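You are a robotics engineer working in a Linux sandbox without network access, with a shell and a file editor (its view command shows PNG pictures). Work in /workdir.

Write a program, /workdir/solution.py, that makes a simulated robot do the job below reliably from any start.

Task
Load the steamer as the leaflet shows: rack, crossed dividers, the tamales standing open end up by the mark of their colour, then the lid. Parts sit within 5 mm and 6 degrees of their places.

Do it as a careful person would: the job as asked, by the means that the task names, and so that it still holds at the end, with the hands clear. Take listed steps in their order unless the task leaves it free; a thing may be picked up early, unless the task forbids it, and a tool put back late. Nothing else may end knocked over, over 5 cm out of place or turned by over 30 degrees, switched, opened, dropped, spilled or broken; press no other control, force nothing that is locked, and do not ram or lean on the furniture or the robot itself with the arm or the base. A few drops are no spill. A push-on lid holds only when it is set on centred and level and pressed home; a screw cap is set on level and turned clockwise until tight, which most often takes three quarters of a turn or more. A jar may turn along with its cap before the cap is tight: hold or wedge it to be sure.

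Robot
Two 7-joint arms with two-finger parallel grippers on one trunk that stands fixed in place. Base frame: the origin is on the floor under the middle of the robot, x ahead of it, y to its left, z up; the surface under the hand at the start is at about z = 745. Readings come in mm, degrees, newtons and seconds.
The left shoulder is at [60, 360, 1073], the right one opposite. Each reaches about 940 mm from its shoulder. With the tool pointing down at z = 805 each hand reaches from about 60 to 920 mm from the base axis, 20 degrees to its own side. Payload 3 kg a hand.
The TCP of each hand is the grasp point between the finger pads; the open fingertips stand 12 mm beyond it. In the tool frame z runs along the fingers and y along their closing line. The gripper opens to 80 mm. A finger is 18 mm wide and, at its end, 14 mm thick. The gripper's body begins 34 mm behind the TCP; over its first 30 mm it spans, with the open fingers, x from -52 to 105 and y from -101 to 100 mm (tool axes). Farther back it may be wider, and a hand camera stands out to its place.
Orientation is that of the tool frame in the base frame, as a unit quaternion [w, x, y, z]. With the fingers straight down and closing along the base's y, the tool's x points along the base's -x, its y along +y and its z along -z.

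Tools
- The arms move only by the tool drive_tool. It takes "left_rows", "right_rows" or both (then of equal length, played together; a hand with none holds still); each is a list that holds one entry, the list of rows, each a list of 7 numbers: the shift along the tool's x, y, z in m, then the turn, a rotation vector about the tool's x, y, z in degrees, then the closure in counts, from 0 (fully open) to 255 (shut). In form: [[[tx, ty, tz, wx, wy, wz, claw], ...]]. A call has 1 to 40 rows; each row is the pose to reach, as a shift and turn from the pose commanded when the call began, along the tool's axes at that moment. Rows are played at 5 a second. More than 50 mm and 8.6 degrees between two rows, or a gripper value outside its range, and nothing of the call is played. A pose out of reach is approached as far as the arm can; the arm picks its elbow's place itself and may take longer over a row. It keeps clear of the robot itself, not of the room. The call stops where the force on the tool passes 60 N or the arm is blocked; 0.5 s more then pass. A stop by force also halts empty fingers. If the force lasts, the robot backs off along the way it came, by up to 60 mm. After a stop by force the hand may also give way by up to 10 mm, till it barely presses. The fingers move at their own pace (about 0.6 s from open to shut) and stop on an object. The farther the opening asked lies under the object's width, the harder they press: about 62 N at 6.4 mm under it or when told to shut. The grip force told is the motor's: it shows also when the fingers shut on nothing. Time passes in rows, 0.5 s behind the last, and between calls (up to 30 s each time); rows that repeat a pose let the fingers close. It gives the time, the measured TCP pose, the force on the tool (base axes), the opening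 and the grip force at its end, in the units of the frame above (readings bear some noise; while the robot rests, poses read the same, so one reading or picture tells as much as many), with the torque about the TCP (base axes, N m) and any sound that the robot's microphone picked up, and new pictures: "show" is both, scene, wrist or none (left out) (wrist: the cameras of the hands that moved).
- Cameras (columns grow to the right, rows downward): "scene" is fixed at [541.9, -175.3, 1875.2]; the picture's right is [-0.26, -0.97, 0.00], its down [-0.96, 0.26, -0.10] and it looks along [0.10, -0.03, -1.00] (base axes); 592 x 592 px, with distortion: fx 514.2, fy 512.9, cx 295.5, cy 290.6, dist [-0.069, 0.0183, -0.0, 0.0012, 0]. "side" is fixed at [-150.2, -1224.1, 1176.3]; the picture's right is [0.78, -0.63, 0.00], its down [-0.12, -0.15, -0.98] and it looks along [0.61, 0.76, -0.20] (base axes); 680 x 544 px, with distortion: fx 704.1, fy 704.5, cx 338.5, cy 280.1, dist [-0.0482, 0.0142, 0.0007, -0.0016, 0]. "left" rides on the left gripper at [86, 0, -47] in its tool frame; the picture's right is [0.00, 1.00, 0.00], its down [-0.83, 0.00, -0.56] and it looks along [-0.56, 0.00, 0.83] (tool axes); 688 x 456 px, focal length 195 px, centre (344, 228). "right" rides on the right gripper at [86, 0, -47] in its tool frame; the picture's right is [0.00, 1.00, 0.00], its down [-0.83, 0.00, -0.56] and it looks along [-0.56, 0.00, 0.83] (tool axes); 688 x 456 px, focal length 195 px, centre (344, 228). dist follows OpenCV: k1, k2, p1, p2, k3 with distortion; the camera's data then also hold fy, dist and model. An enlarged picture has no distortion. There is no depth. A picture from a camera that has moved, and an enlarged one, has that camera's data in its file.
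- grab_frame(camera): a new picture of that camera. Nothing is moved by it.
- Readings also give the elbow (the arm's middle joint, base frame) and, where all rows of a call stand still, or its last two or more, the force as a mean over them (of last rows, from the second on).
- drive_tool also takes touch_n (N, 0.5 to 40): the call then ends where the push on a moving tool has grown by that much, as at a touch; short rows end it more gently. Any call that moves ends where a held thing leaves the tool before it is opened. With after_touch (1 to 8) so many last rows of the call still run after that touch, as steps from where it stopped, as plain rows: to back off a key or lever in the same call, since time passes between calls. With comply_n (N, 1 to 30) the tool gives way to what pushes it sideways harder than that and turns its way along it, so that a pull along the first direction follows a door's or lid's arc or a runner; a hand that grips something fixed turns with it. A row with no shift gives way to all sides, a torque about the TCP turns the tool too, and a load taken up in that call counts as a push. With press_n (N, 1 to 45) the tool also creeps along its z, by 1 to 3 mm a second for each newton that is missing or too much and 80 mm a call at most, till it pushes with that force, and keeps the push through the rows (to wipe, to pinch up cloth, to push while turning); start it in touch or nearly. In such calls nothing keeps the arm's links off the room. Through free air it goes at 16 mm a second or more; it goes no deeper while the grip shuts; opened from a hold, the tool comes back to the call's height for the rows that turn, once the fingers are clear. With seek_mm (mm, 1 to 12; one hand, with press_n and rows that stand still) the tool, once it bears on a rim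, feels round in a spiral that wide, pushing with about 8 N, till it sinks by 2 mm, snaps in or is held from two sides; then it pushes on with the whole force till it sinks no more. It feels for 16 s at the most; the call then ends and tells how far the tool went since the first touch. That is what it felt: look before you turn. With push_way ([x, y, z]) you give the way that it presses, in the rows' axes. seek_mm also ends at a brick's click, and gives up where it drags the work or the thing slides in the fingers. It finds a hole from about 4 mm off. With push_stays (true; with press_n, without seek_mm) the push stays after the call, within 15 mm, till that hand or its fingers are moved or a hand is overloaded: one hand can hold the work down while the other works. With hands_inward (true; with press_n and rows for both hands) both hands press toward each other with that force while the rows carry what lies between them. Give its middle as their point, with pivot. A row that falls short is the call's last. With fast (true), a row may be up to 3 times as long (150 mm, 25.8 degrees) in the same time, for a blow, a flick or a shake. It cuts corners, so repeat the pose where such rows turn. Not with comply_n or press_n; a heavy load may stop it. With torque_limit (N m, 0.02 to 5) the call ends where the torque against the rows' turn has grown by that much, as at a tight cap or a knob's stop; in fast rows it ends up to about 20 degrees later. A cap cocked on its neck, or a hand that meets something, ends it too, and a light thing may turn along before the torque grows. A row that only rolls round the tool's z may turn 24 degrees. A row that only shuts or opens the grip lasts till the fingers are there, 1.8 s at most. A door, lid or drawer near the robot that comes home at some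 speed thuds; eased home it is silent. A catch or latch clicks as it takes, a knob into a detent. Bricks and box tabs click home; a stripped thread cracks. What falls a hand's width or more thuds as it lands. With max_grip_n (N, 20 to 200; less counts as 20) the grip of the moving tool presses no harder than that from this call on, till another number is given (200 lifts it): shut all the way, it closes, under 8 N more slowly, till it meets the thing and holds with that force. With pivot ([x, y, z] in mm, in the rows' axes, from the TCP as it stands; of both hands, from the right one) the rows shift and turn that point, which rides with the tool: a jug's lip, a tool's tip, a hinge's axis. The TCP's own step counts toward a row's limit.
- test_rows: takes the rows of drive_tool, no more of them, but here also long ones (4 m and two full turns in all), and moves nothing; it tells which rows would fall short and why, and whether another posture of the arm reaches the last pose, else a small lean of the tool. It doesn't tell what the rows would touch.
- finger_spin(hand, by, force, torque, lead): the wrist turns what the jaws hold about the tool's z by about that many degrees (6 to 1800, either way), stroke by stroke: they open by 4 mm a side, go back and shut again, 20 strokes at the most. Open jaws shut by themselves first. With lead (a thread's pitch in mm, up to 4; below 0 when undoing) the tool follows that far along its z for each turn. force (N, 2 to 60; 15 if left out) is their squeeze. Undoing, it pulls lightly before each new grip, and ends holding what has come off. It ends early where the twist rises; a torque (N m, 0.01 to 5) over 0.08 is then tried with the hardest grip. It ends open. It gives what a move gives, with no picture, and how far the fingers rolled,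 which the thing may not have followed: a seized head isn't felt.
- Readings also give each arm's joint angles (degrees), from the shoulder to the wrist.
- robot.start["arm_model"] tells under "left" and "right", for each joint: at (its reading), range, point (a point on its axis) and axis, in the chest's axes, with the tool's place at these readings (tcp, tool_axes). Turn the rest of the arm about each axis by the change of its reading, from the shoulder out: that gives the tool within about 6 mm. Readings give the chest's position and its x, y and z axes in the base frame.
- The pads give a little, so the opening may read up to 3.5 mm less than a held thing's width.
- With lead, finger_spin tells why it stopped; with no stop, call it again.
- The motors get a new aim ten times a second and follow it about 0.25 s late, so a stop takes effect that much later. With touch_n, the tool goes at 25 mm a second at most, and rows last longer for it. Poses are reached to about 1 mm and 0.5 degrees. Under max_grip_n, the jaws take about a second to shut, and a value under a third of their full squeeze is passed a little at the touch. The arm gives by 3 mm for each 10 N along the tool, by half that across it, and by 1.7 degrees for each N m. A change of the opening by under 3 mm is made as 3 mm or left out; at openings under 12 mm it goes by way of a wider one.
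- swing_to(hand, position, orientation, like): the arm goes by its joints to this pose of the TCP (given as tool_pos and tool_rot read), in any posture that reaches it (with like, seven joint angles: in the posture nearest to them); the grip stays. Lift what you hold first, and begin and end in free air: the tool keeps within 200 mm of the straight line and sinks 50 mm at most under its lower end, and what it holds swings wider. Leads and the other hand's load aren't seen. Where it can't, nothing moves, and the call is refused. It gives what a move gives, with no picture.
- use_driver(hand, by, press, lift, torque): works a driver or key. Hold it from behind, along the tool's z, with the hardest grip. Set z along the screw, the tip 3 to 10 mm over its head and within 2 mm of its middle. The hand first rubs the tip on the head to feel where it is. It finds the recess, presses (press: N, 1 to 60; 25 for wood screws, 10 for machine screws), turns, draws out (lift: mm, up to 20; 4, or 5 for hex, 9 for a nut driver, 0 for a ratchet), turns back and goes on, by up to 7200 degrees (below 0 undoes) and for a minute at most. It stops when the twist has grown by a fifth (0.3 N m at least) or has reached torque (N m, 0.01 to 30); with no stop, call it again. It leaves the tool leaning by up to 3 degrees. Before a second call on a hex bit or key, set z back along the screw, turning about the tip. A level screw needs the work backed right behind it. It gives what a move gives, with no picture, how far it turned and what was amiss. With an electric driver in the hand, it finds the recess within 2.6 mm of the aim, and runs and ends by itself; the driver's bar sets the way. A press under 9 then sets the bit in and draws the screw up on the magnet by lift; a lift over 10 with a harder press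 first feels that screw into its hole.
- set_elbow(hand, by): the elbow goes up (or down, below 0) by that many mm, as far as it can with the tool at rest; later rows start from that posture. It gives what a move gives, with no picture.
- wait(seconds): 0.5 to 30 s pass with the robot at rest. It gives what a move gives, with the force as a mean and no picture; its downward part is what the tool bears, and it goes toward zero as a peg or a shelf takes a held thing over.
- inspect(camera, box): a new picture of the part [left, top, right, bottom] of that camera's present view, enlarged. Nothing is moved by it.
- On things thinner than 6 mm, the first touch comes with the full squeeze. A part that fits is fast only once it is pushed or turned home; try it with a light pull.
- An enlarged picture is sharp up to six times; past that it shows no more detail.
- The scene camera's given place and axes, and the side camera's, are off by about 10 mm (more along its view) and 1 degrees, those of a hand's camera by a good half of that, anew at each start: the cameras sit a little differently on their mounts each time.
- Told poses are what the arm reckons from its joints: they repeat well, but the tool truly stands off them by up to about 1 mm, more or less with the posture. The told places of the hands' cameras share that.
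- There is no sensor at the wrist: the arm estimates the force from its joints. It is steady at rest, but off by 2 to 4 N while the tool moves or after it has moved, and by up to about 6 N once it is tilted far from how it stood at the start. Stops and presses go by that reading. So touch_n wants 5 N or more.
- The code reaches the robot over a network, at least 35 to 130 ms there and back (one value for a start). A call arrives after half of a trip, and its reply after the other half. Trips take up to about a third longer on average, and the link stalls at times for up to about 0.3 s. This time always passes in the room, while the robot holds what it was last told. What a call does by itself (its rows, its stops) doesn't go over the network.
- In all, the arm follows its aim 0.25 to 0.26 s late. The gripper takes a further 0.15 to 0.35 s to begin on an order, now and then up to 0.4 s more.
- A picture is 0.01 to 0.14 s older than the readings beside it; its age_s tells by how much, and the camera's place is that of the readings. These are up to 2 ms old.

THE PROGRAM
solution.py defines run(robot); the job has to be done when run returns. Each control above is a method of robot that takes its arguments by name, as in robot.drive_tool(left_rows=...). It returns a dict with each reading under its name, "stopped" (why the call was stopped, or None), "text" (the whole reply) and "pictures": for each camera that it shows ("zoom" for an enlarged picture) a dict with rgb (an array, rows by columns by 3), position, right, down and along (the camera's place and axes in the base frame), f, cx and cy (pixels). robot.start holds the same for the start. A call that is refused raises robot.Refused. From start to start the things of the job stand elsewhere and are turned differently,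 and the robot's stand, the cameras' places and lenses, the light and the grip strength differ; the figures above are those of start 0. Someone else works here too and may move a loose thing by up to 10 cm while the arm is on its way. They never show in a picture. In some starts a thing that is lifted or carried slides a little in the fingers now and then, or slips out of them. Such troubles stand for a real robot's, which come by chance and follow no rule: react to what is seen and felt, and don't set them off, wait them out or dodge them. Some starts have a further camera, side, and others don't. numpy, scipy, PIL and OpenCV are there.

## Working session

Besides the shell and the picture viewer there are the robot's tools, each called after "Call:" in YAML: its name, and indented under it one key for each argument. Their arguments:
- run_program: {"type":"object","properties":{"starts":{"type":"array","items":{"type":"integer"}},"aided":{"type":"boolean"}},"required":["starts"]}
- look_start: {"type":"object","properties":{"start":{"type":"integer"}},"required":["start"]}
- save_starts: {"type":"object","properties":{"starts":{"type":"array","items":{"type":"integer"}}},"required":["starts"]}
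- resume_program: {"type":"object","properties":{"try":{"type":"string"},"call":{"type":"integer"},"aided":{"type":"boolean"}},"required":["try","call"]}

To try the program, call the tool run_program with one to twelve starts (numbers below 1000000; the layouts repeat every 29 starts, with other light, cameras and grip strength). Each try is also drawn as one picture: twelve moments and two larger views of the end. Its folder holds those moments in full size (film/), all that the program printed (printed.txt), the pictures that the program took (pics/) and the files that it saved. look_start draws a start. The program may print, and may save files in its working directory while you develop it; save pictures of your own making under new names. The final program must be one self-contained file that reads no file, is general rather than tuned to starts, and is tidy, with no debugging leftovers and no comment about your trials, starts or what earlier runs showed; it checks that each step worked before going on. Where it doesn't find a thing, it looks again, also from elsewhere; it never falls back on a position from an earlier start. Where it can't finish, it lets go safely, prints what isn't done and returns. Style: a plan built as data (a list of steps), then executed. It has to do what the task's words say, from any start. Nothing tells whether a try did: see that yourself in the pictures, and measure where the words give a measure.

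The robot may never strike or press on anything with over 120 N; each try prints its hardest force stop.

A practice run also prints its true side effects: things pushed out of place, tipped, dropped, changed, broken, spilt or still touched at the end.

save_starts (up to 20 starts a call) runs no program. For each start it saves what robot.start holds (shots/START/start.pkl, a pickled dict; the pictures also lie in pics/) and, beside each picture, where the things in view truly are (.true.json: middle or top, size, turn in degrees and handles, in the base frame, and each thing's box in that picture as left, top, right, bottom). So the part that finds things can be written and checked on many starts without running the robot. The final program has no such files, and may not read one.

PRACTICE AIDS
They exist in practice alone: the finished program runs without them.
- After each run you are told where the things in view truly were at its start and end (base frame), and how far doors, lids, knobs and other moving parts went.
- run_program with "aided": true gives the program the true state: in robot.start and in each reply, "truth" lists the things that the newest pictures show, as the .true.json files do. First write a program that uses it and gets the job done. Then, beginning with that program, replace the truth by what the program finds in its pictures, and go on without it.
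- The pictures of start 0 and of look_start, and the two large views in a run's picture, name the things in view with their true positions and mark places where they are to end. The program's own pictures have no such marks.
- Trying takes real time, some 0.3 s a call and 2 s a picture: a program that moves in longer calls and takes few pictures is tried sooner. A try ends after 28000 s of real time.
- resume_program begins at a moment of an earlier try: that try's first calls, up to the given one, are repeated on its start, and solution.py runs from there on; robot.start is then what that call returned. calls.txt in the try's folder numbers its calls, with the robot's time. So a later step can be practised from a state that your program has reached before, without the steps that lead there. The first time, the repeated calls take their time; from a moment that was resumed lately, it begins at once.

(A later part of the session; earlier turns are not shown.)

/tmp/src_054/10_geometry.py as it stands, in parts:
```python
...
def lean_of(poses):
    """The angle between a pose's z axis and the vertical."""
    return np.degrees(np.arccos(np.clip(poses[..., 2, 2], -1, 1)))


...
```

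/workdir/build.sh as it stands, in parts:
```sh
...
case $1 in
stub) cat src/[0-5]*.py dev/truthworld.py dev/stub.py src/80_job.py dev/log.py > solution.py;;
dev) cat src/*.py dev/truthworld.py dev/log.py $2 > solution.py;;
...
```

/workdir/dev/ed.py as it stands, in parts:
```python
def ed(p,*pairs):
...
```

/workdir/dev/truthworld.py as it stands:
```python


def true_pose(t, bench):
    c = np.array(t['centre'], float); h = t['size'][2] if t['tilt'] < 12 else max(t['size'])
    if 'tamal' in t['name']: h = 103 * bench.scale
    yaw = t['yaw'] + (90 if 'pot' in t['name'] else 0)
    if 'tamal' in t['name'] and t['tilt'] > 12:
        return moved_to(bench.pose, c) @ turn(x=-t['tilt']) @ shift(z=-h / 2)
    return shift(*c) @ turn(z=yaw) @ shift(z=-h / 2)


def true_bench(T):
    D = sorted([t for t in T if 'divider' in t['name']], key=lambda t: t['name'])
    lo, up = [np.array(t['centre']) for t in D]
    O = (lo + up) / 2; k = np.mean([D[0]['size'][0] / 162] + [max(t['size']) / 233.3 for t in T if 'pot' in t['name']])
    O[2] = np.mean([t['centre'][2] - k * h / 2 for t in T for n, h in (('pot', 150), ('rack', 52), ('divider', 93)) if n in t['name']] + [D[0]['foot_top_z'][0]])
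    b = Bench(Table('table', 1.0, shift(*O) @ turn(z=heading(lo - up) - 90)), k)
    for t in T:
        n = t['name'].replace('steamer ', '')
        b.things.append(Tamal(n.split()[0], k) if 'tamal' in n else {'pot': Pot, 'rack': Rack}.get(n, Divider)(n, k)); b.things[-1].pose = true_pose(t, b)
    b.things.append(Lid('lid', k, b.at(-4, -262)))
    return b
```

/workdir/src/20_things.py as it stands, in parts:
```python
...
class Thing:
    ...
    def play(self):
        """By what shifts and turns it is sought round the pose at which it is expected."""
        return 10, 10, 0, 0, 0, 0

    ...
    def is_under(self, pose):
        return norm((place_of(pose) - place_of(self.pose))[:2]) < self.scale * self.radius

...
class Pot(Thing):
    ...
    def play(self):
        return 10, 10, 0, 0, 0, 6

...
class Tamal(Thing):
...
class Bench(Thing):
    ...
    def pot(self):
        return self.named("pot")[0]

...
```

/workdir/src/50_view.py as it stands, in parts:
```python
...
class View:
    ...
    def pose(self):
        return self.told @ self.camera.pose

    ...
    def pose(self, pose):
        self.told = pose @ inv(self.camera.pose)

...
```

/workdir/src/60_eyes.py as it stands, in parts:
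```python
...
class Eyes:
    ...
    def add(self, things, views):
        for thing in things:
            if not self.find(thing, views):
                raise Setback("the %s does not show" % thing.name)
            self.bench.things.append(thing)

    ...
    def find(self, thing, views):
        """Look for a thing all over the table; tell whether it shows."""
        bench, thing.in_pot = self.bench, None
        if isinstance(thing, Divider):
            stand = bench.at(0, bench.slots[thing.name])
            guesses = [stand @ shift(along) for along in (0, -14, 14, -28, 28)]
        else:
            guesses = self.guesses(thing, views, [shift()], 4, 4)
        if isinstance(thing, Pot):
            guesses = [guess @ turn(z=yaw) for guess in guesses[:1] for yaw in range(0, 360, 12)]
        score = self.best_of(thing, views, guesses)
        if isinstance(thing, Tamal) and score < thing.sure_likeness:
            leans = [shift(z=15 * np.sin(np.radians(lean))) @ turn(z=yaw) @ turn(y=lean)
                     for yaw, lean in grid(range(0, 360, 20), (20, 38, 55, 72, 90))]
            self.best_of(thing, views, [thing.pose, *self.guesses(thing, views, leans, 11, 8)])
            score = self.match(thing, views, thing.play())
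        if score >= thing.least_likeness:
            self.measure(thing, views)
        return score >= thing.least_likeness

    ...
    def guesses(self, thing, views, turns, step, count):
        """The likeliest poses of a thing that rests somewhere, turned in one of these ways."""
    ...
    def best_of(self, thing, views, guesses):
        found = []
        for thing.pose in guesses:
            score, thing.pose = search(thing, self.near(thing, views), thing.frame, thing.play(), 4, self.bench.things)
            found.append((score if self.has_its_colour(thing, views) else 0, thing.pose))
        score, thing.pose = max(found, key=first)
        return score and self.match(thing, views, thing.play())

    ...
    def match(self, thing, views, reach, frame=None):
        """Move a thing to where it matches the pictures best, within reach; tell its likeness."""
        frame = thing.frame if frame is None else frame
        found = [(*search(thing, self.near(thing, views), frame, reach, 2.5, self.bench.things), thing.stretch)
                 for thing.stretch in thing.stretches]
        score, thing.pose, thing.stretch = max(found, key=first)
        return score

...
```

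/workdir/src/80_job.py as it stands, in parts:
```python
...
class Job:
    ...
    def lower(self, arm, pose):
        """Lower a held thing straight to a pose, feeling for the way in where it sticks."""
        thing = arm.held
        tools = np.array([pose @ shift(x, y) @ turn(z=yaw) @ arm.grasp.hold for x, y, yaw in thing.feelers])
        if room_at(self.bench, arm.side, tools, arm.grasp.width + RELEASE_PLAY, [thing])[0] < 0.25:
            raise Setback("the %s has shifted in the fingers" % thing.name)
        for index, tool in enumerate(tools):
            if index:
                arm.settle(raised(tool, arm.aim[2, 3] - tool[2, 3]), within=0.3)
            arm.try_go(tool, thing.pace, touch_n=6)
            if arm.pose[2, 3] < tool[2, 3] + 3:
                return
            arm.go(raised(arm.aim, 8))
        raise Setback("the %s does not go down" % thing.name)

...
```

```bash
cd /workdir && cat src/20_things*
```

```text
# ---------------------------------------------------------------------------
# The things. Their proportions are given here; their scale is measured.
# A thing's frame has its origin in the middle of its foot, with z upward.
# ---------------------------------------------------------------------------

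FINGERTIP = 12.0
WORK_HEIGHT = 745.0

Grasp = namedtuple("Grasp", "hold width cost")  # hold: the tool's pose in the thing's frame
Seat = namedtuple("Seat", "x y z yaw")          # a place in the pot, turned about its axis


class Thing:
    height = radius = 0.0
    solids = ()
    spins = np.arange(0, 360, 10)  # turns about its axis that leave it the same
    stretches = (np.eye(3),)       # ways in which it may be out of round
    slip = (8, 0, 6, 0, 10, 0)     # by what shifts and turns of the tool it may give in the fingers
    sway = (8, 8, 4, 3, 3, 3)      # and by what it may come to rest off the place where it is let go
    roughness = 0.4                # how far its true edges stray from those given here
    least_likeness = 0.25          # in pictures: below this it is not there,
    sure_likeness = 0.35           # above this it is,
    likeness_in_pot = 0.25         # or above this, where the pot hides much of it
    falls = (0.0,)                 # heights over its place at which it may be let go
    fall_cost = 0.0                # for each mm
    pace = 7                       # mm a row at which it is lowered
    feelers = ((0, 0, 0),)         # shifts and turns with which it is tried, where it sticks
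    tolerance = (5, 6)             # how far off its place it should sit at most, and by what angle,
    utmost = (5, 6)                # and how far it may, where it cannot be set any better

    def __init__(self, name, scale, pose=None):
        self.name, self.pose, self.scale = name, pose, scale
        self.in_pot = None         # its pose in the pot's frame, while it is there
        self.seated = False        # whether it has been seen in its place
        self.stretch = np.eye(3)

    def play(self):
        """By what shifts and turns it is sought round the pose at which it is expected."""
        return 10, 10, 0, 0, 0, 0

    def distance(self, points):
        own = apply(inv(self.pose), points) / self.scale
        return self.scale * np.min([solid(own) for solid in self.solids], axis=0)

    @property
    def extent(self):
        """No part of it is farther from its middle."""
        return self.scale * (self.radius + self.height / 2)

    @property
    def frame(self):
        """Its axes, at its middle."""
        return moved_to(self.pose, self.middle(self.pose))

    def middle(self, poses):
        return place_of(poses) + poses[..., :3, 2] * self.scale * self.height / 2

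    def lowest(self, poses):
        """The height of its lowest point."""
        return poses[..., 2, 3] - self.scale * self.radius * np.sin(np.radians(lean_of(poses)))

    def clashes(self, poses, others):
        """At which of the poses it would be where another thing already is."""
        return np.zeros(len(poses), bool)

    def hull(self, margin=0.0):
        """Points round the thing's foot and top."""
        heights = [[-margin], [self.scale * self.height + margin]]
        rims = ring(self.scale * self.radius + margin, heights, range(0, 360, 30))
        return apply(self.pose, rims).reshape(-1, 3)

    def is_at(self, place, leniently=False):
        most = self.utmost if leniently else self.tolerance
        off = inv(place) @ self.pose
        angle = lean_of(off) if len(self.spins) > 2 else min(norm(turn_of(off @ turn(z=by))) for by in self.spins)
        return norm(self.middle(self.pose) - self.middle(place)) < most[0] and angle < most[1]

    def is_under(self, pose):
        return norm((place_of(pose) - place_of(self.pose))[:2]) < self.scale * self.radius

    def from_above(self, depth, tilt, x=0.0):
        """The hold whose pads cover the top of the thing to this depth."""
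        pinch = tool_pose((x, 0, self.scale * self.height - depth / 2), 0, tilt)
        return pinch @ shift(z=depth / 2 * np.cos(np.radians(tilt)) - FINGERTIP)


class Hand(Thing):
    """The robot's own hand, in the tool's frame. Its edges are those of the black pads."""
    radius = 170.0

    def __init__(self, pose, width):
        super().__init__("hand", 1.0, pose)
        self.half = width / 2
        self.solids = [box((-24, 24), (-103, 103), (-130, -34))]
        for side in (np.array([1, 1]), np.array([-1, -1])):
            self.solids += [box((-10, 10), sorted(side * np.add(ys, self.half)), zs)
                            for ys, zs in (((0, 15), (-8, 12)), ((3, 26), (-34, -8)))]

    def hull(self, margin=0.0):
        return apply(self.pose, grid((-1, 1), (-1, 1), (-1, 1)) * np.add((9, self.half + 14, 12), margin))

    def edges(self, eye):
        front, back, root, tip, x = self.half + 1, self.half + 9.3, -7.2, 7.75, 9.0
        pad = np.concatenate([
            edges_of(*stretch((x, back, root), (x, back, tip - 1), 12), (0, -1, 0), DARKER),
            edges_of(*stretch((x, back - 0.6, root), (-x, back - 0.6, root), 12), (0, -1, 0), DARKER),
            edges_of(*stretch((x, front, tip), (x, back - 1, tip), 8), (0, 0, -1), DARKER),
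            edges_of(*stretch((-x, front, root), (-x, back - 1, root), 8), (1, 0, 0), DARKER)])
        return np.concatenate([pad, pad * [1, -1, 1]])


class Pot(Thing):
    """Its handles lie along x."""
    height, radius = 150.0, 85.5
    solids = (cylinder(85.5, (0, 150), bore=82),
              box((82, 118), (-29, 29), (0, 116)), box((-118, -82), (-29, 29), (0, 116)))
    marks = {"green": -45, "red": 45, "pink": 135, "yellow": 225}
    mark_shades = {"green": (0, -1, 0.5), "red": (0, 1, 0.3), "pink": (0.2, 1, -0.2), "yellow": (0.2, 0.2, 1)}
    sway = (10, 10, 0, 0, 0, 6)
    shelf = 29.5                   # the height of the rack's plate in it
    seats = {"rack": Seat(0, 0, 3.5, 0), "lower divider": Seat(0, 0, shelf, 90),
             "upper divider": Seat(0, 0, shelf, 0), "lid": Seat(0, 0, 143, 0)}
    quarter = ((20.5, 60.5), (60.5, 20.5), (25.8, 25.8))  # where tamales stand between two dividers

    def play(self):
        return 10, 10, 0, 0, 0, 6

    def edges(self, eye):
        rim = tube(*circle(84.55, 150.25, range(0, 360, 8)), 2.33, eye, LIGHTER)
        rim[norm(rim[:, 0, :2], axis=1) > 84.55, 3] = UNLIKE
        parts = [rim]
        for colour, middle in self.marks.items():
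            ends, span = middle + np.array([-20.1, 20.1]), middle + np.linspace(-14, 14, 5)
            for radius, foot, outward in ((81.9, 131, -1), (85.5, 125.2, 1)):
                sides = ring(radius, np.linspace(foot + 2, 142, 5)[:, None], ends)
                mark = [edges_of(sides, UP, ring(1, 0, ends + [90, -90]), self.mark_shades[colour]),
                        edges_of(*circle(radius, foot, span), UP, self.mark_shades[colour])]
                parts.append(facing(np.concatenate(mark), eye, outward))
        return np.concatenate(parts)

    def place(self, seat):
        x, y, z, yaw = seat
        return self.pose @ turn(z=yaw) @ shift(*self.scale * np.array([x, y, z]))


class Rack(Thing):
    height, radius = 52.0, 75.0
    solids = (cylinder(75, (0, 26)), cylinder(7.5, (0, 52)))
    sway, tolerance, utmost = (8, 8, 4, 3, 3, 0), (11, 4), (11, 6)  # it is centred afterwards
    falls, fall_cost = np.arange(54, 92, 1.5), 1.0  # the hand is wider than the pot

    def edges(self, eye):
        return np.concatenate([disc(75.15, 27.5, 48), tube(*stretch(30 * UP, 52 * UP, 6), 7.3, eye, DARKER)])

    def grasps(self, pose):
        return [Grasp(self.from_above(9, tilt), 14 * self.scale, 0) for tilt in range(0, 42, 3)]


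class Divider(Thing):
    """It stands along x."""
    height, radius = 93.0, 81.0
    solids = (box((-81, 81), (-1.2, 1.2), (0, 93)),)
    spins, slip, sway = (0, 180), (20, 0, 16, 0, 10, 0), (0, 8, 4, 3, 3, 3)
    least_likeness, sure_likeness, likeness_in_pot = 0.15, 0.27, 0.15
    falls, fall_cost = (1.0, 3.0, 5.0, 8.0, 12.0, 16.0, 22.0), 0.2
    pace, feelers = 3, ((0, 0, 0), (0, 1, 0), (0, -1, 0), (0, 0, 0.8), (0, 0, -0.8), (1.2, 0, 0), (-1.2, 0, 0))

    def play(self):
        return 6, 4, 0, 3, 0, 2

    def edges(self, eye):
        lines = [((81, 0, 93), (8, 0, 93), 9), ((81, 0, 0), (81, 0, 93), 9)]
        half = np.concatenate([stretch(*line)[0] for line in lines])
        along = np.repeat([stretch(*line)[1] for line in lines], 9, axis=0)
        return np.concatenate([tube(half * [side, 1, 1], along, 1.1, eye) for side in (-1, 1)]
                              + [edges_of(*stretch((-81, 0, 0), (81, 0, 0), 16), UP)])

    def grasps(self, pose):
        return [Grasp(self.from_above(13, tilt, x), 2.0, abs(x) / 12)
                for tilt in sorted(range(-20, 35, 5), key=abs) for x in (-13, 13, -26, 26, -40, 40, -54, 54)]


class Lid(Thing):
    height, radius = 42.0, 88.0
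    solids = (cylinder(88, (0, 14)), cylinder(55, (0, 24)), cylinder(16, (0, 42)))
    sway, falls = (8, 8, 4, 3, 3, 0), (-1.0,)

    def edges(self, eye):
        return np.concatenate([disc(88.2, 11.1, 36), disc(77.6, 11.7, 24),
                               facing(disc(15.25, 42.6, 30, DARKER), eye * [1, 1, 0], -1)])

    def grasps(self, pose):
        return [Grasp(self.from_above(13, tilt), 30 * self.scale, 0) for tilt in range(0, 36, 4)]


class Tamal(Thing):
    height, radius = 103.0, 16.5
    solids = (cylinder(16.5, (0, 78)), cylinder(14, (0, 91)), cylinder(12.5, (0, 103)))
    shades = {"green": (0, -0.28, 0.84), "red": (0, 1.05, 1.03), "pink": (0, 0.69, 0.47), "yellow": (0, 0.29, 1.21)}
    stretches = [(turn(z=angle) @ np.diag([1.11, 0.92, 1, 1]) @ turn(z=-angle))[:3, :3]
                 for angle in range(0, 180, 30)]
    sway, tolerance, utmost = (8, 8, 8, 3, 3, 0), (8, 8), (15, 15)
    roughness, least_likeness, sure_likeness, likeness_in_pot = 0.9, 0.17, 0.3, 0.35
    falls, fall_cost = (2.0, 3.5, 5.0, 7.0, 9.5, 12.0, 14.0, 17.0, 21.0), 0.5

    def __init__(self, colour, scale):
        super().__init__(colour + " tamal", scale)
        self.colour, self.filling = colour, self.shades[colour]  # the latter as it shows from above

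    @property
    def fallen(self):
        return self.in_pot is None and lean_of(self.pose) > 12

    @property
    def frame(self):
        return super().frame if self.in_pot is None else self.pose

    def play(self):
        if self.in_pot is not None:
            return 0, 0, 0, 20, 20, 0
        return super().play() if lean_of(self.pose) < 4 else (6, 6, 6, 14, 14, 0)

    def clashes(self, poses, others):
        cores = np.concatenate([place_of(poses) + poses[:, :3, 2] * self.scale * z for z in (52, 70, 88)])
        free = [other.distance(cores) for other in others
                if other is not self and (isinstance(other, Tamal) or self.in_pot is not None)]
        return np.reshape(free, (-1, len(poses))).min(axis=0, initial=np.inf) < 7

    def edges(self, eye):
        eye = eye @ inv(self.stretch)
        shade, front = self.shades[self.colour], heading(eye)
        if self.in_pot is not None:  # only its filling shows
            filling = np.concatenate([disc(9.5, 94, 16, LIGHTER),
                                      spots(ring(4, 94, range(0, 360, 30)), self.filling)])
            filling[:, :3] = filling[:, :3] @ self.stretch
            return filling if unit(eye)[2] > 0.85 else filling[:0]
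        heights, radii = np.array([(16, 15.6), (26, 16.3), (36, 16.3), (56, 16.3), (63, 16.4),
                                   (70, 16.2), (77, 15.8), (84, 15.0)]).T
        flanks = tube(np.outer(heights, UP), UP, radii, eye)
        string = tube(*circle(16, 48.5, front + np.linspace(-65, 65, 6)), 1.2, eye, (1, 0, -0.3))
        near = front + np.linspace(-60, 60, 5)
        far = near + 180
        mouth = edges_of(*circle(11.5, 97, near), ring(1, 1, far), DARKER)
        parts = [flanks, string, mouth, spots(ring(16, [[30], [58], [68]], near[1:4]), shade)]
        if unit(eye - 97 * UP)[2] > 0.5:  # the filling shows
            parts += [edges_of(*circle(7.5, 93.5, far), ring(1, 0, near), LIGHTER), spots(ring(3, 94, far[::2]), shade)]
        if self.fallen:  # its foot shows
            parts.append(edges_of(*circle(12.5, 1, near if eye[2] > 0 else far), 50 * UP - ring(12, 0, near)))
        edges = np.concatenate(parts)
        edges[:, :3] = edges[:, :3] @ self.stretch
        return edges

    def grasps(self, pose):
        if self.in_pot is not None or lean_of(pose) < 12:
            return [Grasp(self.from_above(10, tilt), 26 * self.scale, 0)
                    for tilt in sorted(range(-25, 40, 5), key=abs)]
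        return [Grasp(tool_pose((0, 0, z * self.scale), 0, side * tilt) @ shift(z=-3),
                      32 * self.scale, 0) for z, tilt, side in grid((46, 58), range(40, 130, 8), (-1, 1))]


class Table(Thing):
    """The table with the furniture round it. Its frame lies over it, as high as the board."""
    radius = 450.0
    top = ((-273, 400), (-435, 435), (-800, -10))
    solids = (box((-276, 600), (459, 1200), (-800, 1200)),    # fridge
              box((-90, 600), (-1200, -436), (-800, 175)),    # counter
              box((108, 400), (170, 440), (-10, 140)),        # tub
              box((140, 400), (-260, 260), (-10, 100)),       # leaflet
              box((190, 400), (-260, 260), (-10, 400)),
              box((105, 400), (-433, -180), (-10, 60)))       # cloth

    def hull(self, margin=0.0):
        return apply(self.pose, grid((-280, 110), (-450, 450), (0, margin)))

    def edges(self, eye):
        (front, _), (right, left), (_, z) = self.top
        corners = [(0, right, z), (front, right, z), (front, 0, z), (front, left, z), (100, left, z)]
        return border(corners, 15, (0, 1, 1))


class Bench(Thing):
    """The board with all that stands on it. Its frame lies between the dividers' stands, x ahead."""
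    radius = 400.0
    board = ((-220.8, 88.5), (-366.5, 364), (-9.5, 0))
    cups = grid((-197, -130), (-311, -244, -177, 177, 244, 311), (0,))
    slots = {"lower divider": 132.7, "upper divider": -132.7}
    stands = grid((-55, 55), list(slots.values()), (0,))

    def __init__(self, table, scale):
        super().__init__("board", scale, table.pose)
        self.table, self.things = table, []

    def hull(self, margin=0.0):
        return self.table.hull(margin)

    def edges(self, eye):
        return border(grid(*self.board[:2], [0])[[0, 1, 3, 2, 0]], 24)

    def named(self, name):
        return [thing for thing in self.things if thing.name == name]

    @property
    def pot(self):
        return self.named("pot")[0]

    def note(self, thing):
        """Take in a thing's new pose: what is in the pot goes with the pot."""
        if thing.in_pot is not None:
            thing.in_pot = inv(self.pot.pose) @ thing.pose
        for other in self.things:
            if other.in_pot is not None:
                other.pose = self.pot.pose @ other.in_pot

    def let_fall(self, thing):
        """Expect a thing that has left the fingers right under where it was."""
        pot, level = self.pot, self.ground(place_of(thing.pose))[2]
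        if pot.is_under(thing.pose):
            level = self.level(Pot.seats[thing.name].z if thing.name in Pot.seats else Pot.shelf)
        thing.pose = raised(thing.pose, level - thing.lowest(thing.pose))
        thing.in_pot = inv(pot.pose) @ thing.pose if pot.is_under(thing.pose) else None

    def at(self, x, y, z=0.0):
        return self.pose @ shift(*self.scale * np.array([x, y, z]))

    def level(self, height):
        return self.pose[2, 3] + self.scale * height

    def ground(self, places):
        """The points on the board or the table right under these places."""
        own = apply(inv(self.pose), places) * [1, 1, 0]
        own[..., 2] = np.where(box(*self.board)(own / self.scale) > 0, Table.top[2][1], 0)
        return apply(self.pose, own)

    def distance(self, points, near, without=(), flat=True):
        """How far points are from all solids (flat: board and table too); exact up to `near`."""
        own = apply(inv(self.pose), points)
        found = self.table.distance(points)
        if flat:
            found = np.minimum(found, box(*Table.top)(apply(inv(self.table.pose), points)))
        low = own[:, 2] < 35 + near
        on_board = own[low] / self.scale
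        cup, stand = cylinder(23, (0, 22)), box((-12, 12), (-10, 10), (0, 32))
        fixtures = [cup(on_board - at) for at in self.cups]
        fixtures += [stand(on_board - at) for at in self.stands]
        fixtures += [box(*self.board)(on_board)] if flat else []
        found[low] = np.minimum(found[low], self.scale * np.min(fixtures, axis=0))
        for thing in self.things:
            if thing not in without:
                close = norm(points - thing.middle(thing.pose), axis=-1) < thing.extent + near
                found[close] = np.minimum(found[close], thing.distance(points[close]))
        return found
```

```bash
cd /workdir && cat dev/surv.py dev/lg.sh dev/ed.py; grep -n "yellow" runs/056_start213/printed.txt | head -40
```

```text
# surv.py [runs] : redo the finding of the tamales on recorded survey pictures
from lib import *
import os
class R:
    def __init__(s,run):
        s.P=[p for p,_ in zip(recs(run),range(11))];s.start=pickle.load(open(f'/workdir/shots/{int(run[9:])%29}/start.pkl','rb'))
    def inspect(s,camera,box): return {'pictures':{'zoom':s.P[0]}}
def load(run):
    r=R(run);E=Eyes(r,{});E.cameras.update(left=Cam('left'),right=Cam('right'));V=[view(p,E.cameras) for p in r.P];views=V[1:4]+V[5:8]+V[9:11];f=f'/workdir/runs/{run}/cal2.pk'
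    if os.path.exists(f):
        C,tp,bp,k,P=pickle.load(open(f,'rb'))
        for c,(p,ca) in C.items(): E.cameras[c].pose=p;E.cameras[c].cast=ca
        b=E.bench=Bench(Table('table',1.,tp),k);b.pose=bp
        b.things=[Pot('pot',k,P[0]),Rack('rack',k,P[1]),Lid('lid',k,P[2]),Divider('lower divider',k,P[3]),Divider('upper divider',k,P[4])]
    else:
        E.find_table();b=E.bench
        for i in (1,5):
            v=V[i+3];h=min(v.hands,key=lambda h:gap(h.pose,v.told));E.align(v,h,(22,22,22,0,0,0),2);E.pads.append((h,v,h.edges(0)))
            if i==1: E.find_board(views[:3])
            E.calibrate(views[:3 if i==1 else 6]+V[:1],(8,5,3))
        E.add([Pot("pot", b.scale), Rack("rack", b.scale), Lid("lid", b.scale)], views);E.calibrate(views, (4, 2, 1.2));E.fit_table(views);E.balance(views);E.add([Divider(name, b.scale) for name in b.slots], views)
        pickle.dump(({c:(x.pose,x.cast) for c,x in E.cameras.items()},b.table.pose,b.pose,b.scale,[t.pose for t in b.things]),open(f,'wb'))
    T=list({(t['name'],tuple(np.round(np.array(t['centre'])/25))):t for t in r.P[0]['truth'] or [] if 'tamal' in t['name']}.values())
    return E,views,T
def one(run):
    try: E,views,T=load(run)
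    except Setback as e: return run+' '+str(e)
    b=E.bench;t0=time.process_time();o=''
    try: E.add([Tamal(colour, b.scale) for colour in 3 * list(Pot.marks)], views)
    except Setback as e: o+=str(e)
    dt=time.process_time()-t0;S=[];M=[]
    for t in b.things[5:]:
        s=likeness(t,E.sights([t],E.near(t,views)),t.pose[None],.4)[0];x=tpose(t,T,b);e=norm(x['centre']-t.middle(t.pose)) if x else -1
        if e>5 or lean_of(t.pose)>5: o+=' %s e%.0f l%.0f/%s s%.2f'%(t.colour,e,lean_of(t.pose),x and x['tilt'],s)
        else: S.append(s)
        own=t.colour;sc={t.colour:likeness(t,E.sights([t],views),t.pose[None],1)[0] for t.colour in Pot.marks};t.colour=own;m=sc.pop(own);M.append((round(float(m-max(sc.values())),2),own[0]+max(sc,key=sc.get)[0]))
    return '%s %.0fs %.2f-%.2f%s'%(run[4:],dt,min(S),max(S),' %.2f%s'%min(M)+o)
ALL=[r[14:] for p in ('028','031_start5','031_start61','029_start32','049_start3','052_start43','053','055','056') for r in sorted(glob.glob('/workdir/runs/'+p+('*' if len(p)==3 else ''))) if len(glob.glob(r+'/p0*.pkl'))>=11]
if __name__=='__main__':
    from multiprocessing import Pool
    for r in Pool(2).imap(one,sys.argv[1:] or ALL): print(r,flush=True)
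#!/bin/bash
# lg.sh run : compact vision log
awk '/inspect/{n=$1} /^   match/{m=m" "$(NF-2)} /^   (measure|held)/{sub(/^ +/,"");print n,m,$0;m=""} /^(==|##)/{print m,$0;m=""} / (pinch|grip) /{x=$0;sub(/.* w /,"",x);sub(/ q .*/,"",x);print $1,$2,"close",x}' /workdir/runs/$1/log.txt | sed -E 's/ +/ /g;s/\[ /[/g;s/ \]/]/g;s/ tamal//;s/ divider//;s/measure /m /;s/ err//g;s/ lean / /g'
def ed(p,*pairs):
    p='/workdir/'+p;s=open(p).read()
    for a,b in zip(pairs[::2],pairs[1::2]):
        if isinstance(a,tuple):
            i=s.index(a[0]);j=s.index(a[1],i+1) if a[1] else len(s);s=s[:i]+b+s[j:]
        else:
            assert s.count(a)>=1,('missing',a);s=s.replace(a,b)
    open(p,'w').write(s)
4:stand each yellow tamal by its mark: no grasp brings the yellow tamal to its place
```

```bash
cd /workdir && export OMP_NUM_THREADS=1 && timeout 500 python3 dev/surv.py 056_start213
```

```text
start213 135s 0.26-0.45 0.00pg pink e2 l38/37 s0.42 pink e24 l45/37 s0.23
```

```bash
cd /workdir && cat runs/056_start213/printed.txt | head -30; bash dev/lg.sh 056_start213 | head -40 | cut -c1-200; grep -n "==\|##" runs/056_start213/log.txt | head -40
```

```text
put in the rack: the rack has moved
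  ! 650 left look_in set_down [-0.4 -0.1 -1.1] ['the left forearm leant on something, up to 19 N', 'stopped in row 4 (left hand): the arm was blocked;']
stand each pink tamal by its mark: the left hand met something
stand each yellow tamal by its mark: no grasp brings the yellow tamal to its place
The steamer is loaded.
27 0.60 0.60 0.57 0.57 m rack [-0.4 0.8 -2.5] 0.1/0
27 0.47 0.47 m lid ?
27 0.38 0.38 m lower [1.2 -0.2 -0.4] 1.5/2 yaw 0.2
27 0.37 0.37 m upper [1.1 -0.8 -0.2] 1.8/2 yaw 0.2
27 0.43 0.43 m green [-0.4 -0.1 1.2] 0.0/0
27 0.27 0.27 0.27 0.27 m red [-1. 0.3 1.1] 0.0/0
27 0.39 0.39 m pink [-0.7 -0.3 1.] 0.0/0
27 0.35 0.35 m yellow [-1.8 -1. 0.] 0.0/0
27 0.42 0.42 m green [-0.3 -0.4 0.9] 0.0/0
27 0.25 0.26 0.26 0.26 m red [-0.9 -0.5 1.1] 0.0/0
27 0.28 0.42 0.42 0.42 m pink [0.5 0.9 1.6] 38.3/37
27 0.33 0.33 m yellow [0.3 -0.2 0.7] 0.0/0
27 0.41 0.41 m green [0.3 0.3 1.1] 0.0/0
27 0.25 0.25 0.25 0.25 m red [0.3 0.8 0.9] 0.0/0
27 0.28 0.26 0.29 0.28 m pink [11.3 14.1 -16.3] 44.8/37
27 0.30 0.31 m yellow [-0.4 0.4 1.] 0.0/0
 == approach pot left 0
30 0.54 m pot [0.2 0.3 -0.2] 0.1/0 yaw 0.3
32 0.56 m pot [-0. 0.3 -0.] 0.1/0 yaw 0.3
34 0.55 m pot [-0. 0.5 -0.2] 0.1/0 yaw 0.3
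38 80.6 close 3.6 27.3
45 0.51 m pot [0.1 0.7 -0.9] 0.1/0 yaw -0.0
 == approach rack left 9
49 0.67 m rack [0.1 -0. -0.1] 0.1/0
51 0.38 m rack [24.1 -31. -0.1] 0.1/0
 ## put in the rack: the rack has moved
75 0.61 0.61 m pot [0.1 -0.4 -0.] 0.1/0 yaw -0.1
75 0.12 0.58 0.58 m lid ?
75 0.41 0.41 m lower [1.1 -0.1 0.] 1.9/2 yaw 0.2
75 0.39 0.39 m upper [1.6 -0.4 0.3] 1.3/2 yaw 0.2
75 0.39 0.39 m green [-0.4 -0.4 1.5] 0.1/0
75 0.27 0.41 0.41 m pink [-1.2 -0. 1.1] 0.0/0
75 0.39 0.39 m yellow [-1.6 -0.9 0.3] 0.1/0
75 0.46 0.46 m green [-0.5 -0.4 1.] 0.0/0
75 0.28 0.46 0.46 m pink [0.3 0.6 1.9] 38.0/37
75 0.34 0.34 m yellow [-0.5 -0.2 1.] 0.0/0
75 0.41 0.41 m green [0.3 0.3 1.3] 0.1/0
75 0.26 0.36 0.30 m pink [9.9 16.5 -14.3] 62.4/37
75 0.27 0.12 0.64 0.64 m rack [-0.4 0.5 0.2] 0.2/0
76 0.27 0.65 0.03 0.26 0.27 0.27 0.27 m red [-1.2 -0.2 1.5] 0.8/0
88:== approach pot left lean 0
115:== approach rack left lean 9
126:## put in the rack: the rack has moved
232:== approach rack left lean 0
287:== approach lower divider left lean 15
374:== approach upper divider right lean 1
424:== approach green tamal right lean 5
492:== approach green tamal right lean 5
570:== approach green tamal right lean 20
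643:== approach red tamal right lean 5
717:== approach red tamal right lean 9
788:== approach red tamal left lean 5
858:== approach pink tamal right lean 5
929:== approach pink tamal left lean 50
995:##   ! 650 left look_in set_down [-0.4 -0.1 -1.1] ['the left forearm leant on something, up to 19 N', 'stopped in row 4 (left hand): the arm was blocked;']
996:## stand each pink tamal by its mark: the left hand met something
1055:== approach pink tamal left lean 5
1124:== approach pink tamal left lean 44
1176:== approach pink tamal left lean 5
1257:== approach yellow tamal right lean 0
1316:== approach yellow tamal right lean 10
1389:## stand each yellow tamal by its mark: no grasp brings the yellow tamal to its place
1425:== approach yellow tamal right lean 0
1525:== approach lid right lean 0
1576:## The steamer is loaded.
```

```bash
cd /workdir && cat src/50_view*; cat dev/lib.py
```

```text
# ---------------------------------------------------------------------------
# Pictures, and how the things' edges are fitted to them
# ---------------------------------------------------------------------------

class View:
    """A picture in shades, with the pose of its camera and the hands that may hide things."""

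    def __init__(self, camera, picture, hands=()):
        self.camera, self.hands = camera, hands
        self.told = shift(*picture["position"])
        axes = np.transpose([picture["right"], picture["down"], picture["along"]])
        self.told[:3, :3] = Rotation.from_matrix(axes).as_matrix()
        self.focal = np.array([picture["f"], picture.get("fy", picture["f"])])
        self.centre = np.array([picture["cx"], picture["cy"]]) - 0.5
        self.shades = shades_of(np.asarray(picture["rgb"], np.float32))
        self.size = np.array(self.shades.shape[1::-1])
        self.slopes = {}

    @property
    def pose(self):
        return self.told @ self.camera.pose

    @pose.setter
    def pose(self, pose):
        self.told = pose @ inv(self.camera.pose)

    def project(self, points, pose=None):
        own = apply(inv(self.pose if pose is None else pose), points)
        return own[..., :2] / np.maximum(own[..., 2:], 5) * self.focal + self.centre

    def sample(self, image, pixels):
        """The image's values at the pixels, interpolated; zero outside it."""
        count = pixels[..., 0].size
        rows = np.resize(pixels.astype(np.float32), (count // 1024 + 1, 1024, 2))
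        values = cv2.remap(image, rows, None, cv2.INTER_LINEAR)
        return values.reshape(-1, 3)[:count].reshape(*pixels.shape[:-1], 3)

    def visible_edges(self, thing, others=()):
        """The thing's edges that lie in the picture and that nothing hides."""
        eye = place_of(self.pose)
        edges = thing.edges(apply(inv(thing.pose), eye) / thing.scale)
        points = apply(thing.pose, thing.scale * edges[:, 0])
        shown = np.all(abs(self.project(points) - self.size / 2) < self.size / 2 - 3, axis=1)
        ways, lengths = unit(eye - points), norm(eye - points, axis=1) - 30
        for other in [*others, *self.hands]:
            toward = other.middle(other.pose) - points
            close = np.flatnonzero(shown & (norm(np.cross(toward, ways), axis=1) < other.extent))
            if len(close) and other is not thing:
                depths = dot(toward, ways)[close, None] + np.arange(-other.extent, other.extent, 3)
                rays = points[close, None] + ways[close, None] * np.clip(depths, 4, lengths[close, None])[..., None]
                shown[close] = other.distance(rays.reshape(-1, 3)).reshape(len(close), -1).min(axis=1) > 0.5
        return edges[shown]

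    def trace(self, edges, poses, scale):
        """Where edges lie in the picture at each pose, and their inward directions there."""
        own = inv(self.pose) @ poses
        points, along, inward = (edges[:, part] @ own[..., :3, :3].swapaxes(-1, -2) for part in range(3))
        points = scale * points + own[..., None, :3, 3]
        flat = points[..., :2] / np.maximum(points[..., 2:], 5)
        along, inward = (way[..., :2] - flat * way[..., 2:] for way in (along, inward))
        normals = unit(along)[..., ::-1] * [1, -1]
        return flat * self.focal + self.centre, normals * np.sign(dot(normals, inward))[..., None]

    def steps(self, pixels, normals, shades, blur):
        """How strong, and how clear (-1 to 1), the expected steps in shade are at the pixels."""
        blur = 2 ** (max(round(2 * np.log2(blur)), 0) / 2)
        if blur not in self.slopes:
            smooth = cv2.GaussianBlur(self.shades, (0, 0), blur)
            self.slopes[blur] = smooth, np.gradient(smooth * np.float32(2.5 * blur), axis=(1, 0))
        smooth, slopes = self.slopes[blur]
        right, down = (self.sample(slope, pixels) for slope in slopes)
        normals = normals.astype(np.float32)
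        across = right * normals[..., :1] + down * normals[..., 1:]
        along = right * normals[..., 1:] - down * normals[..., :1]
        size, stray = np.sqrt(dot(across, across)), np.sqrt(dot(along, along))
        strength = np.where(shades.any(axis=-1), dot(across, shades), size - stray)
        clear = strength / (size + stray + 0.15)
        spot = ~normals.reshape(-1, len(shades), 2).any(axis=(0, 2))
        if spot.any():
            off = (self.sample(smooth, pixels[..., spot, :]) - self.camera.cast - shades[spot]) * (0, 2.5, 2)
            clear[..., spot] = np.maximum(1 - dot(off, off), 0) - 0.3
        return strength, clear

    def pixels_per_mm(self, thing):
        depths = apply(inv(self.pose), thing.hull())[:, 2]
        return self.focal[0] / max(np.percentile(depths, 30), 60)


class Camera:
    def __init__(self, robot, name, arms):
        self.robot, self.name, self.arms = robot, name, arms
        self.pose = np.eye(4)  # where it truly is, seen from where it is said to be
        self.cast = np.zeros(3)  # the shade in which it shows grey things
        self.whole = View(self, robot.start["pictures"][name])
        self.mount = inv(self.carrier()) @ self.whole.told

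    def carrier(self):
        return self.arms[self.name].pose if self.name in self.arms else np.eye(4)

    def look_at(self, points):
        """A picture, enlarged as far as it still holds the points."""
        size = self.whole.size
        pixels = np.clip(self.whole.project(points, self.carrier() @ self.mount @ self.pose), 0, size)
        half = np.clip(np.max(np.ptp(pixels, axis=0) / size), 1 / 6, 0.98) * size / 2
        middle = np.clip((pixels.min(axis=0) + pixels.max(axis=0)) / 2, half, size - half)
        corners = np.r_[middle - half, middle + half].astype(int).tolist()
        picture = self.robot.inspect(camera=self.name, box=corners)["pictures"]["zoom"]
        return View(self, picture, [Hand(arm.pose, arm.width) for arm in self.arms.values()])

    def look(self, *things, margin=15):
        return self.look_at(np.concatenate([thing.hull(margin) for thing in things]))

    def shade_at(self, points, views):
        """The usual shade of these points in those of the views that are its own."""
        shades = np.concatenate([view.sample(view.shades, view.project(points))
                                 for view in views if view.camera is self])
        return np.median(shades[shades[:, 0] > 0], axis=0)


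def nudges(offsets):
    """The poses for rows of three shifts and three turns."""
    poses = np.tile(np.eye(4), (len(offsets), 1, 1))
    poses[:, :3, :3] = Rotation.from_rotvec(offsets[:, 3:], degrees=True).as_matrix()
    poses[:, :3, 3] = offsets[:, :3]
    return poses


def likeness(thing, sights, poses, blur):
    """How clearly the thing's edges show at each pose, -1 to 1, with a blur in mm."""
    total = np.zeros(len(poses))
    for _, view, edges in sights:
        if isinstance(thing, Tamal):  # its edges were drawn for the side that faces the camera
            eye = view.pose[:, 3]
            spins = heading((inv(poses) @ eye).T) - heading(inv(thing.pose) @ eye)
            poses = poses @ nudges(np.outer(spins, (0, 0, 0, 0, 0, 1)))
        for begin in range(0, len(poses), 1000) if len(edges) else ():
            traced = view.trace(edges, poses[begin:begin + 1000], thing.scale)
            _, clear = view.steps(*traced, edges[:, 3], max(blur, thing.roughness) * view.pixels_per_mm(thing))
            total[begin:begin + 1000] += clear.sum(axis=1)
    return total / (sum(len(edges) for _, _, edges in sights) + 5)


def partial_likeness(thing, sights, poses, blur):
    """The likeness in the better ones of the pictures, since the others may not show the thing."""
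    scores = np.sort([likeness(thing, [sight], poses, blur) for sight in sights], axis=0)
    return scores[len(sights) * 2 // 5:].mean(axis=0)


def search(thing, views, frame, reach, step, others=()):
    """The likeness and pose of the best match within reach (three shifts and turns of a frame)."""
    sights = [(thing, view, view.visible_edges(thing, others)) for view in views]
    steps = step * np.repeat([1, np.degrees(1.5 / thing.extent)], 3)
    offsets = steps * grid(*(np.arange(-count, count + 1) for count in np.round(reach / steps)))
    around = grid(*((-1, 0, 1) if free else (0,) for free in reach))
    for finer in (1, 2, 4):
        poses = frame @ nudges(offsets) @ inv(frame) @ thing.pose
        scores = likeness(thing, sights, poses, 0.6 * step / finer) - thing.clashes(poses, others)
        best = np.argsort(0.015 * norm(offsets / np.maximum(reach, 1), axis=1) - scores)[:12]
        offsets = (offsets[best, None] + around * steps / finer / 2).reshape(-1, 6)
    return scores[best[0]], poses[best[0]]


def climb(thing, sights, poses, step):
    """Shift and tilt each of the poses for as long as that makes it likelier; the likeliest first."""
    middle = shift(z=thing.scale * thing.height / 2)
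    ways = np.eye(6)[:5] * np.repeat([1, np.degrees(1.5 / thing.extent)], 3)
    for size in (step, step, step / 2, step / 2):
        scores = partial_likeness(thing, sights, poses, 0.6 * size)
        for nudge in middle @ nudges(size * np.r_[ways, -ways]) @ inv(middle):
            tried = partial_likeness(thing, sights, poses @ nudge, 0.6 * size)
            poses = np.where((tried > scores)[:, None, None], poses @ nudge, poses)
            scores = np.maximum(scores, tried)
    return poses[np.argsort(-scores)]


def snap(thing, view, edges, within):
    """The pixels at which edges truly show, near where they should; their normals and weights."""
    pixels, normals = view.trace(edges, thing.pose, thing.scale)
    within = max(max(within, 2.5 * thing.roughness) * view.pixels_per_mm(thing), 2)
    offsets = np.linspace(-within, within, 21)
    strength, clear = view.steps(pixels + offsets[:, None, None] * normals, normals, edges[:, 3], within / 4)
    before, here, after = strength[:-2], strength[1:-1], strength[2:]
    peaks = (here > before) & (here >= after)
    merit = peaks * np.maximum(clear[1:-1] - 0.25, 0) * (1 - 0.5 * (offsets[1:-1, None] / within) ** 2)
    best = np.argmax(merit * np.sqrt(abs(here)), axis=0), np.arange(len(edges))
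    crest = np.maximum(strength - 0.7 * here[best], 0) * (abs(np.arange(-1, 20)[:, None] - best[0]) < 7)
    found = offsets @ crest / np.maximum(crest.sum(axis=0), 1e-9)
    return pixels + found[:, None] * normals, normals * merit[best][:, None] / (within / 8)


class Freedom:
    """How far the pose of a thing, camera or view may be off: three shifts and turns of a frame."""

    def __init__(self, owner, spread, frame=None):
        self.owner, self.spread, self.expected = owner, spread, owner.pose
        self.frame = owner.pose if frame is None else frame

    def offset(self):
        nudge = inv(self.frame) @ self.owner.pose @ inv(self.expected) @ self.frame
        return np.r_[place_of(nudge), turn_of(nudge)]

    def move(self, nudge):
        self.owner.pose = self.frame @ nudge @ inv(self.frame) @ self.expected


def fit(sights, freedoms, scaled=(), passes=(3.0, 1.5, 1.0)):
    """Adjust poses, and the common scale of some things, until edges lie where they show."""
    scale = scaled[0].scale if scaled else 1
    spreads = np.r_[np.ravel([freedom.spread for freedom in freedoms]), 0.03 * bool(scaled)]
    loose = spreads > 0
    values = np.r_[np.ravel([freedom.offset() for freedom in freedoms]), 0][loose] / spreads[loose]

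    def misses(values, found):
        offsets = spreads.copy()
        offsets[loose] *= values
        for freedom, nudge in zip(freedoms, nudges(offsets[:-1].reshape(-1, 6))):
            freedom.move(nudge)
        for thing in scaled:
            thing.scale = scale + offsets[-1]
        off = np.concatenate([dot(view.project(apply(thing.pose, thing.scale * edges[:, 0])) - pixels, weights)
                              for (thing, view, edges), (pixels, weights) in zip(sights, found)])
        return np.r_[np.sign(off) * np.sqrt(np.log1p(off ** 2)) / 2, values]

    for within in passes if sights else ():
        found = [snap(*sight, within) for sight in sights]
        values += least_squares(lambda step: misses(values + step, found), 0 * values, max_nfev=20, ftol=1e-4).x
        misses(values, found)
import glob,sys
sys.path.insert(0,'/workdir/dev')
for _f in sorted(glob.glob('/workdir/src/*.py'))+['/workdir/dev/truthworld.py']: exec(compile(open(_f).read(),_f,'exec'))
import pickle,time
np.set_printoptions(precision=2,suppress=True,linewidth=200)
def old(s,n,corr=np.eye(4)):
    p=pickle.load(open(f'/workdir/runs/011_start{s}/{n}.pkl','rb'));return View(p['cam'],p,corr)
def oldbench(s): return true_bench(pickle.load(open(f'/workdir/runs/011_start{s}/truth.pkl','rb')))
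def dots(im,uv,c=(255,0,0),r=1):
    for u in np.reshape(uv,(-1,2)):
        if np.all(abs(u)<5000):
            if r: cv2.circle(im,tuple(np.round(u*16).astype(int).tolist()),int(16*r),c,-1,cv2.LINE_AA,4)
            elif 0<=u[0]<im.shape[1]-1 and 0<=u[1]<im.shape[0]-1: im[round(u[1]),round(u[0])]=c
    return im
def sheet(name,ims,cols,w=None):
    if w: ims=[cv2.resize(i,(w,round(w*i.shape[0]/i.shape[1])),interpolation=cv2.INTER_AREA if w<i.shape[1] else cv2.INTER_CUBIC) for i in ims]
    H=max(i.shape[0] for i in ims);W=max(i.shape[1] for i in ims);o=np.zeros((H*-(-len(ims)//cols),W*cols,3),np.uint8)
    for n,i in enumerate(ims): o[n//cols*H:,n%cols*W:][:i.shape[0],:i.shape[1]]=i if i.ndim==3 else i[...,None]
    cv2.imwrite(f'/workdir/v/{name}.png',o[...,::-1])
def label(im,t): cv2.putText(im,str(t),(3,16),0,.55,(0,0,0),3);cv2.putText(im,str(t),(3,16),0,.55,(255,255,255),1);return im
def rec(run,n):
    p=pickle.load(open(f'/workdir/runs/{run}/p{n:04d}.pkl','rb'));p['rgb']=cv2.imdecode(p['png'],1);p['n']=n;return p
def recs(run):
    for f in sorted(glob.glob(f'/workdir/runs/{run}/p[0-9]*.pkl')): yield rec(run,int(f[-8:-4]))
class Cam:
    def __init__(s,name=''): s.pose=np.eye(4);s.name=name;s.cast=np.zeros(3)
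    shade_at=Camera.shade_at
def cams(): return {n:Cam(n) for n in('scene','left','right')}
def view(p,C):
    v=View(C[p['cam']],p,[Hand(a[0],a[1]) for a in p.get('arms',{}).values()]);v.p=p;v.rgb=p['rgb'];return v
def draw(v,sights,within=None,z=1):
    im=cv2.resize(v.rgb,None,fx=z,fy=z,interpolation=cv2.INTER_CUBIC)
    for t,w,e in sights:
        if w is v and len(e):
            dots(im,(v.trace(e,t.pose,t.scale)[0]+.5)*z-.5,(0,255,255))
            if within:
                px,wt=snap(t,v,e,within);dots(im,(px[norm(wt,axis=1)>0]+.5)*z-.5,(255,0,255))
    return im
def vec(P): return np.r_[place_of(P),turn_of(P)]
def calcams(run):
    C=cams()
    for k,p in pickle.load(open('/workdir/dev/cal.pkl','rb'))[run].items(): C[k].pose=p
    return C
def state(p):
    C=cams()
    for k,(a,b) in p['corr'].items(): C[k].pose,C[k].cast=a,b
    bp,k,T=p['bench'];b=Bench(Table('table',1.,bp),k)
    for n,pose,ip,st in T:
        t=Tamal(n.split()[0],k) if 'tamal' in n else {'pot':Pot,'rack':Rack,'lid':Lid}.get(n,Divider)(n,k);t.pose,t.in_pot,t.stretch=pose,ip,st;t.seated=ip is not None;b.things.append(t)
    E=Eyes.__new__(Eyes);E.bench=b;E.cameras=C;E.arms={}
    return E
def tpose(t,truth,b):
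    c=[x for x in truth or [] if x['name'].endswith(t.name)]
    return c and min(c,key=lambda x:norm(x['centre']-t.middle(t.pose)))
```

```bash
cd /workdir && python3 - <<'E'
import sys;sys.path.insert(0,'dev')
from ed import ed
ed('src/60_eyes.py','''            self.best_of(thing, views, [thing.pose, *self.guesses(thing, views, leans, 11, 8)])
            score = self.match(thing, views, thing.play())
''','''            upright = score, thing.pose
            self.best_of(thing, views, self.guesses(thing, views, leans, 11, 8))
            score = self.match(thing, views, thing.play())
            if score < 1.2 * upright[0]:  # of so many leans, some match by chance
                score, thing.pose = upright
''')
ed('src/80_job.py','''            if arm.pose[2, 3] < tool[2, 3] + 3:
''','''            if arm.pose[2, 3] < tool[2, 3] + (3 if self.bench.pot.is_under(pose) else 8):
''')
ed('dev/surv.py','''    try: E.add([Tamal(colour''','''    log=[];m0=E.match
    def m(t,*a,**k):
        s=m0(t,*a,**k);log.append((t,s,lean_of(t.pose)));return s
    E.match=m
    try: E.add([Tamal(colour''','''    for t in b.things[5:]:
''','''    for t in b.things[5:]:
        L=[x for x in log if x[0] is t]
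        if len(L)>2: o+=' [%s %s]'%(t.colour[0],' '.join('%.2f/%.0f'%x[1:] for x in (L[0],L[-2])))
''')
E
./build.sh final
export OMP_NUM_THREADS=1; (timeout 3000 python3 dev/surv.py > /tmp/surv9.txt 2>&1 &)
```

```text
1780 solution.py
```

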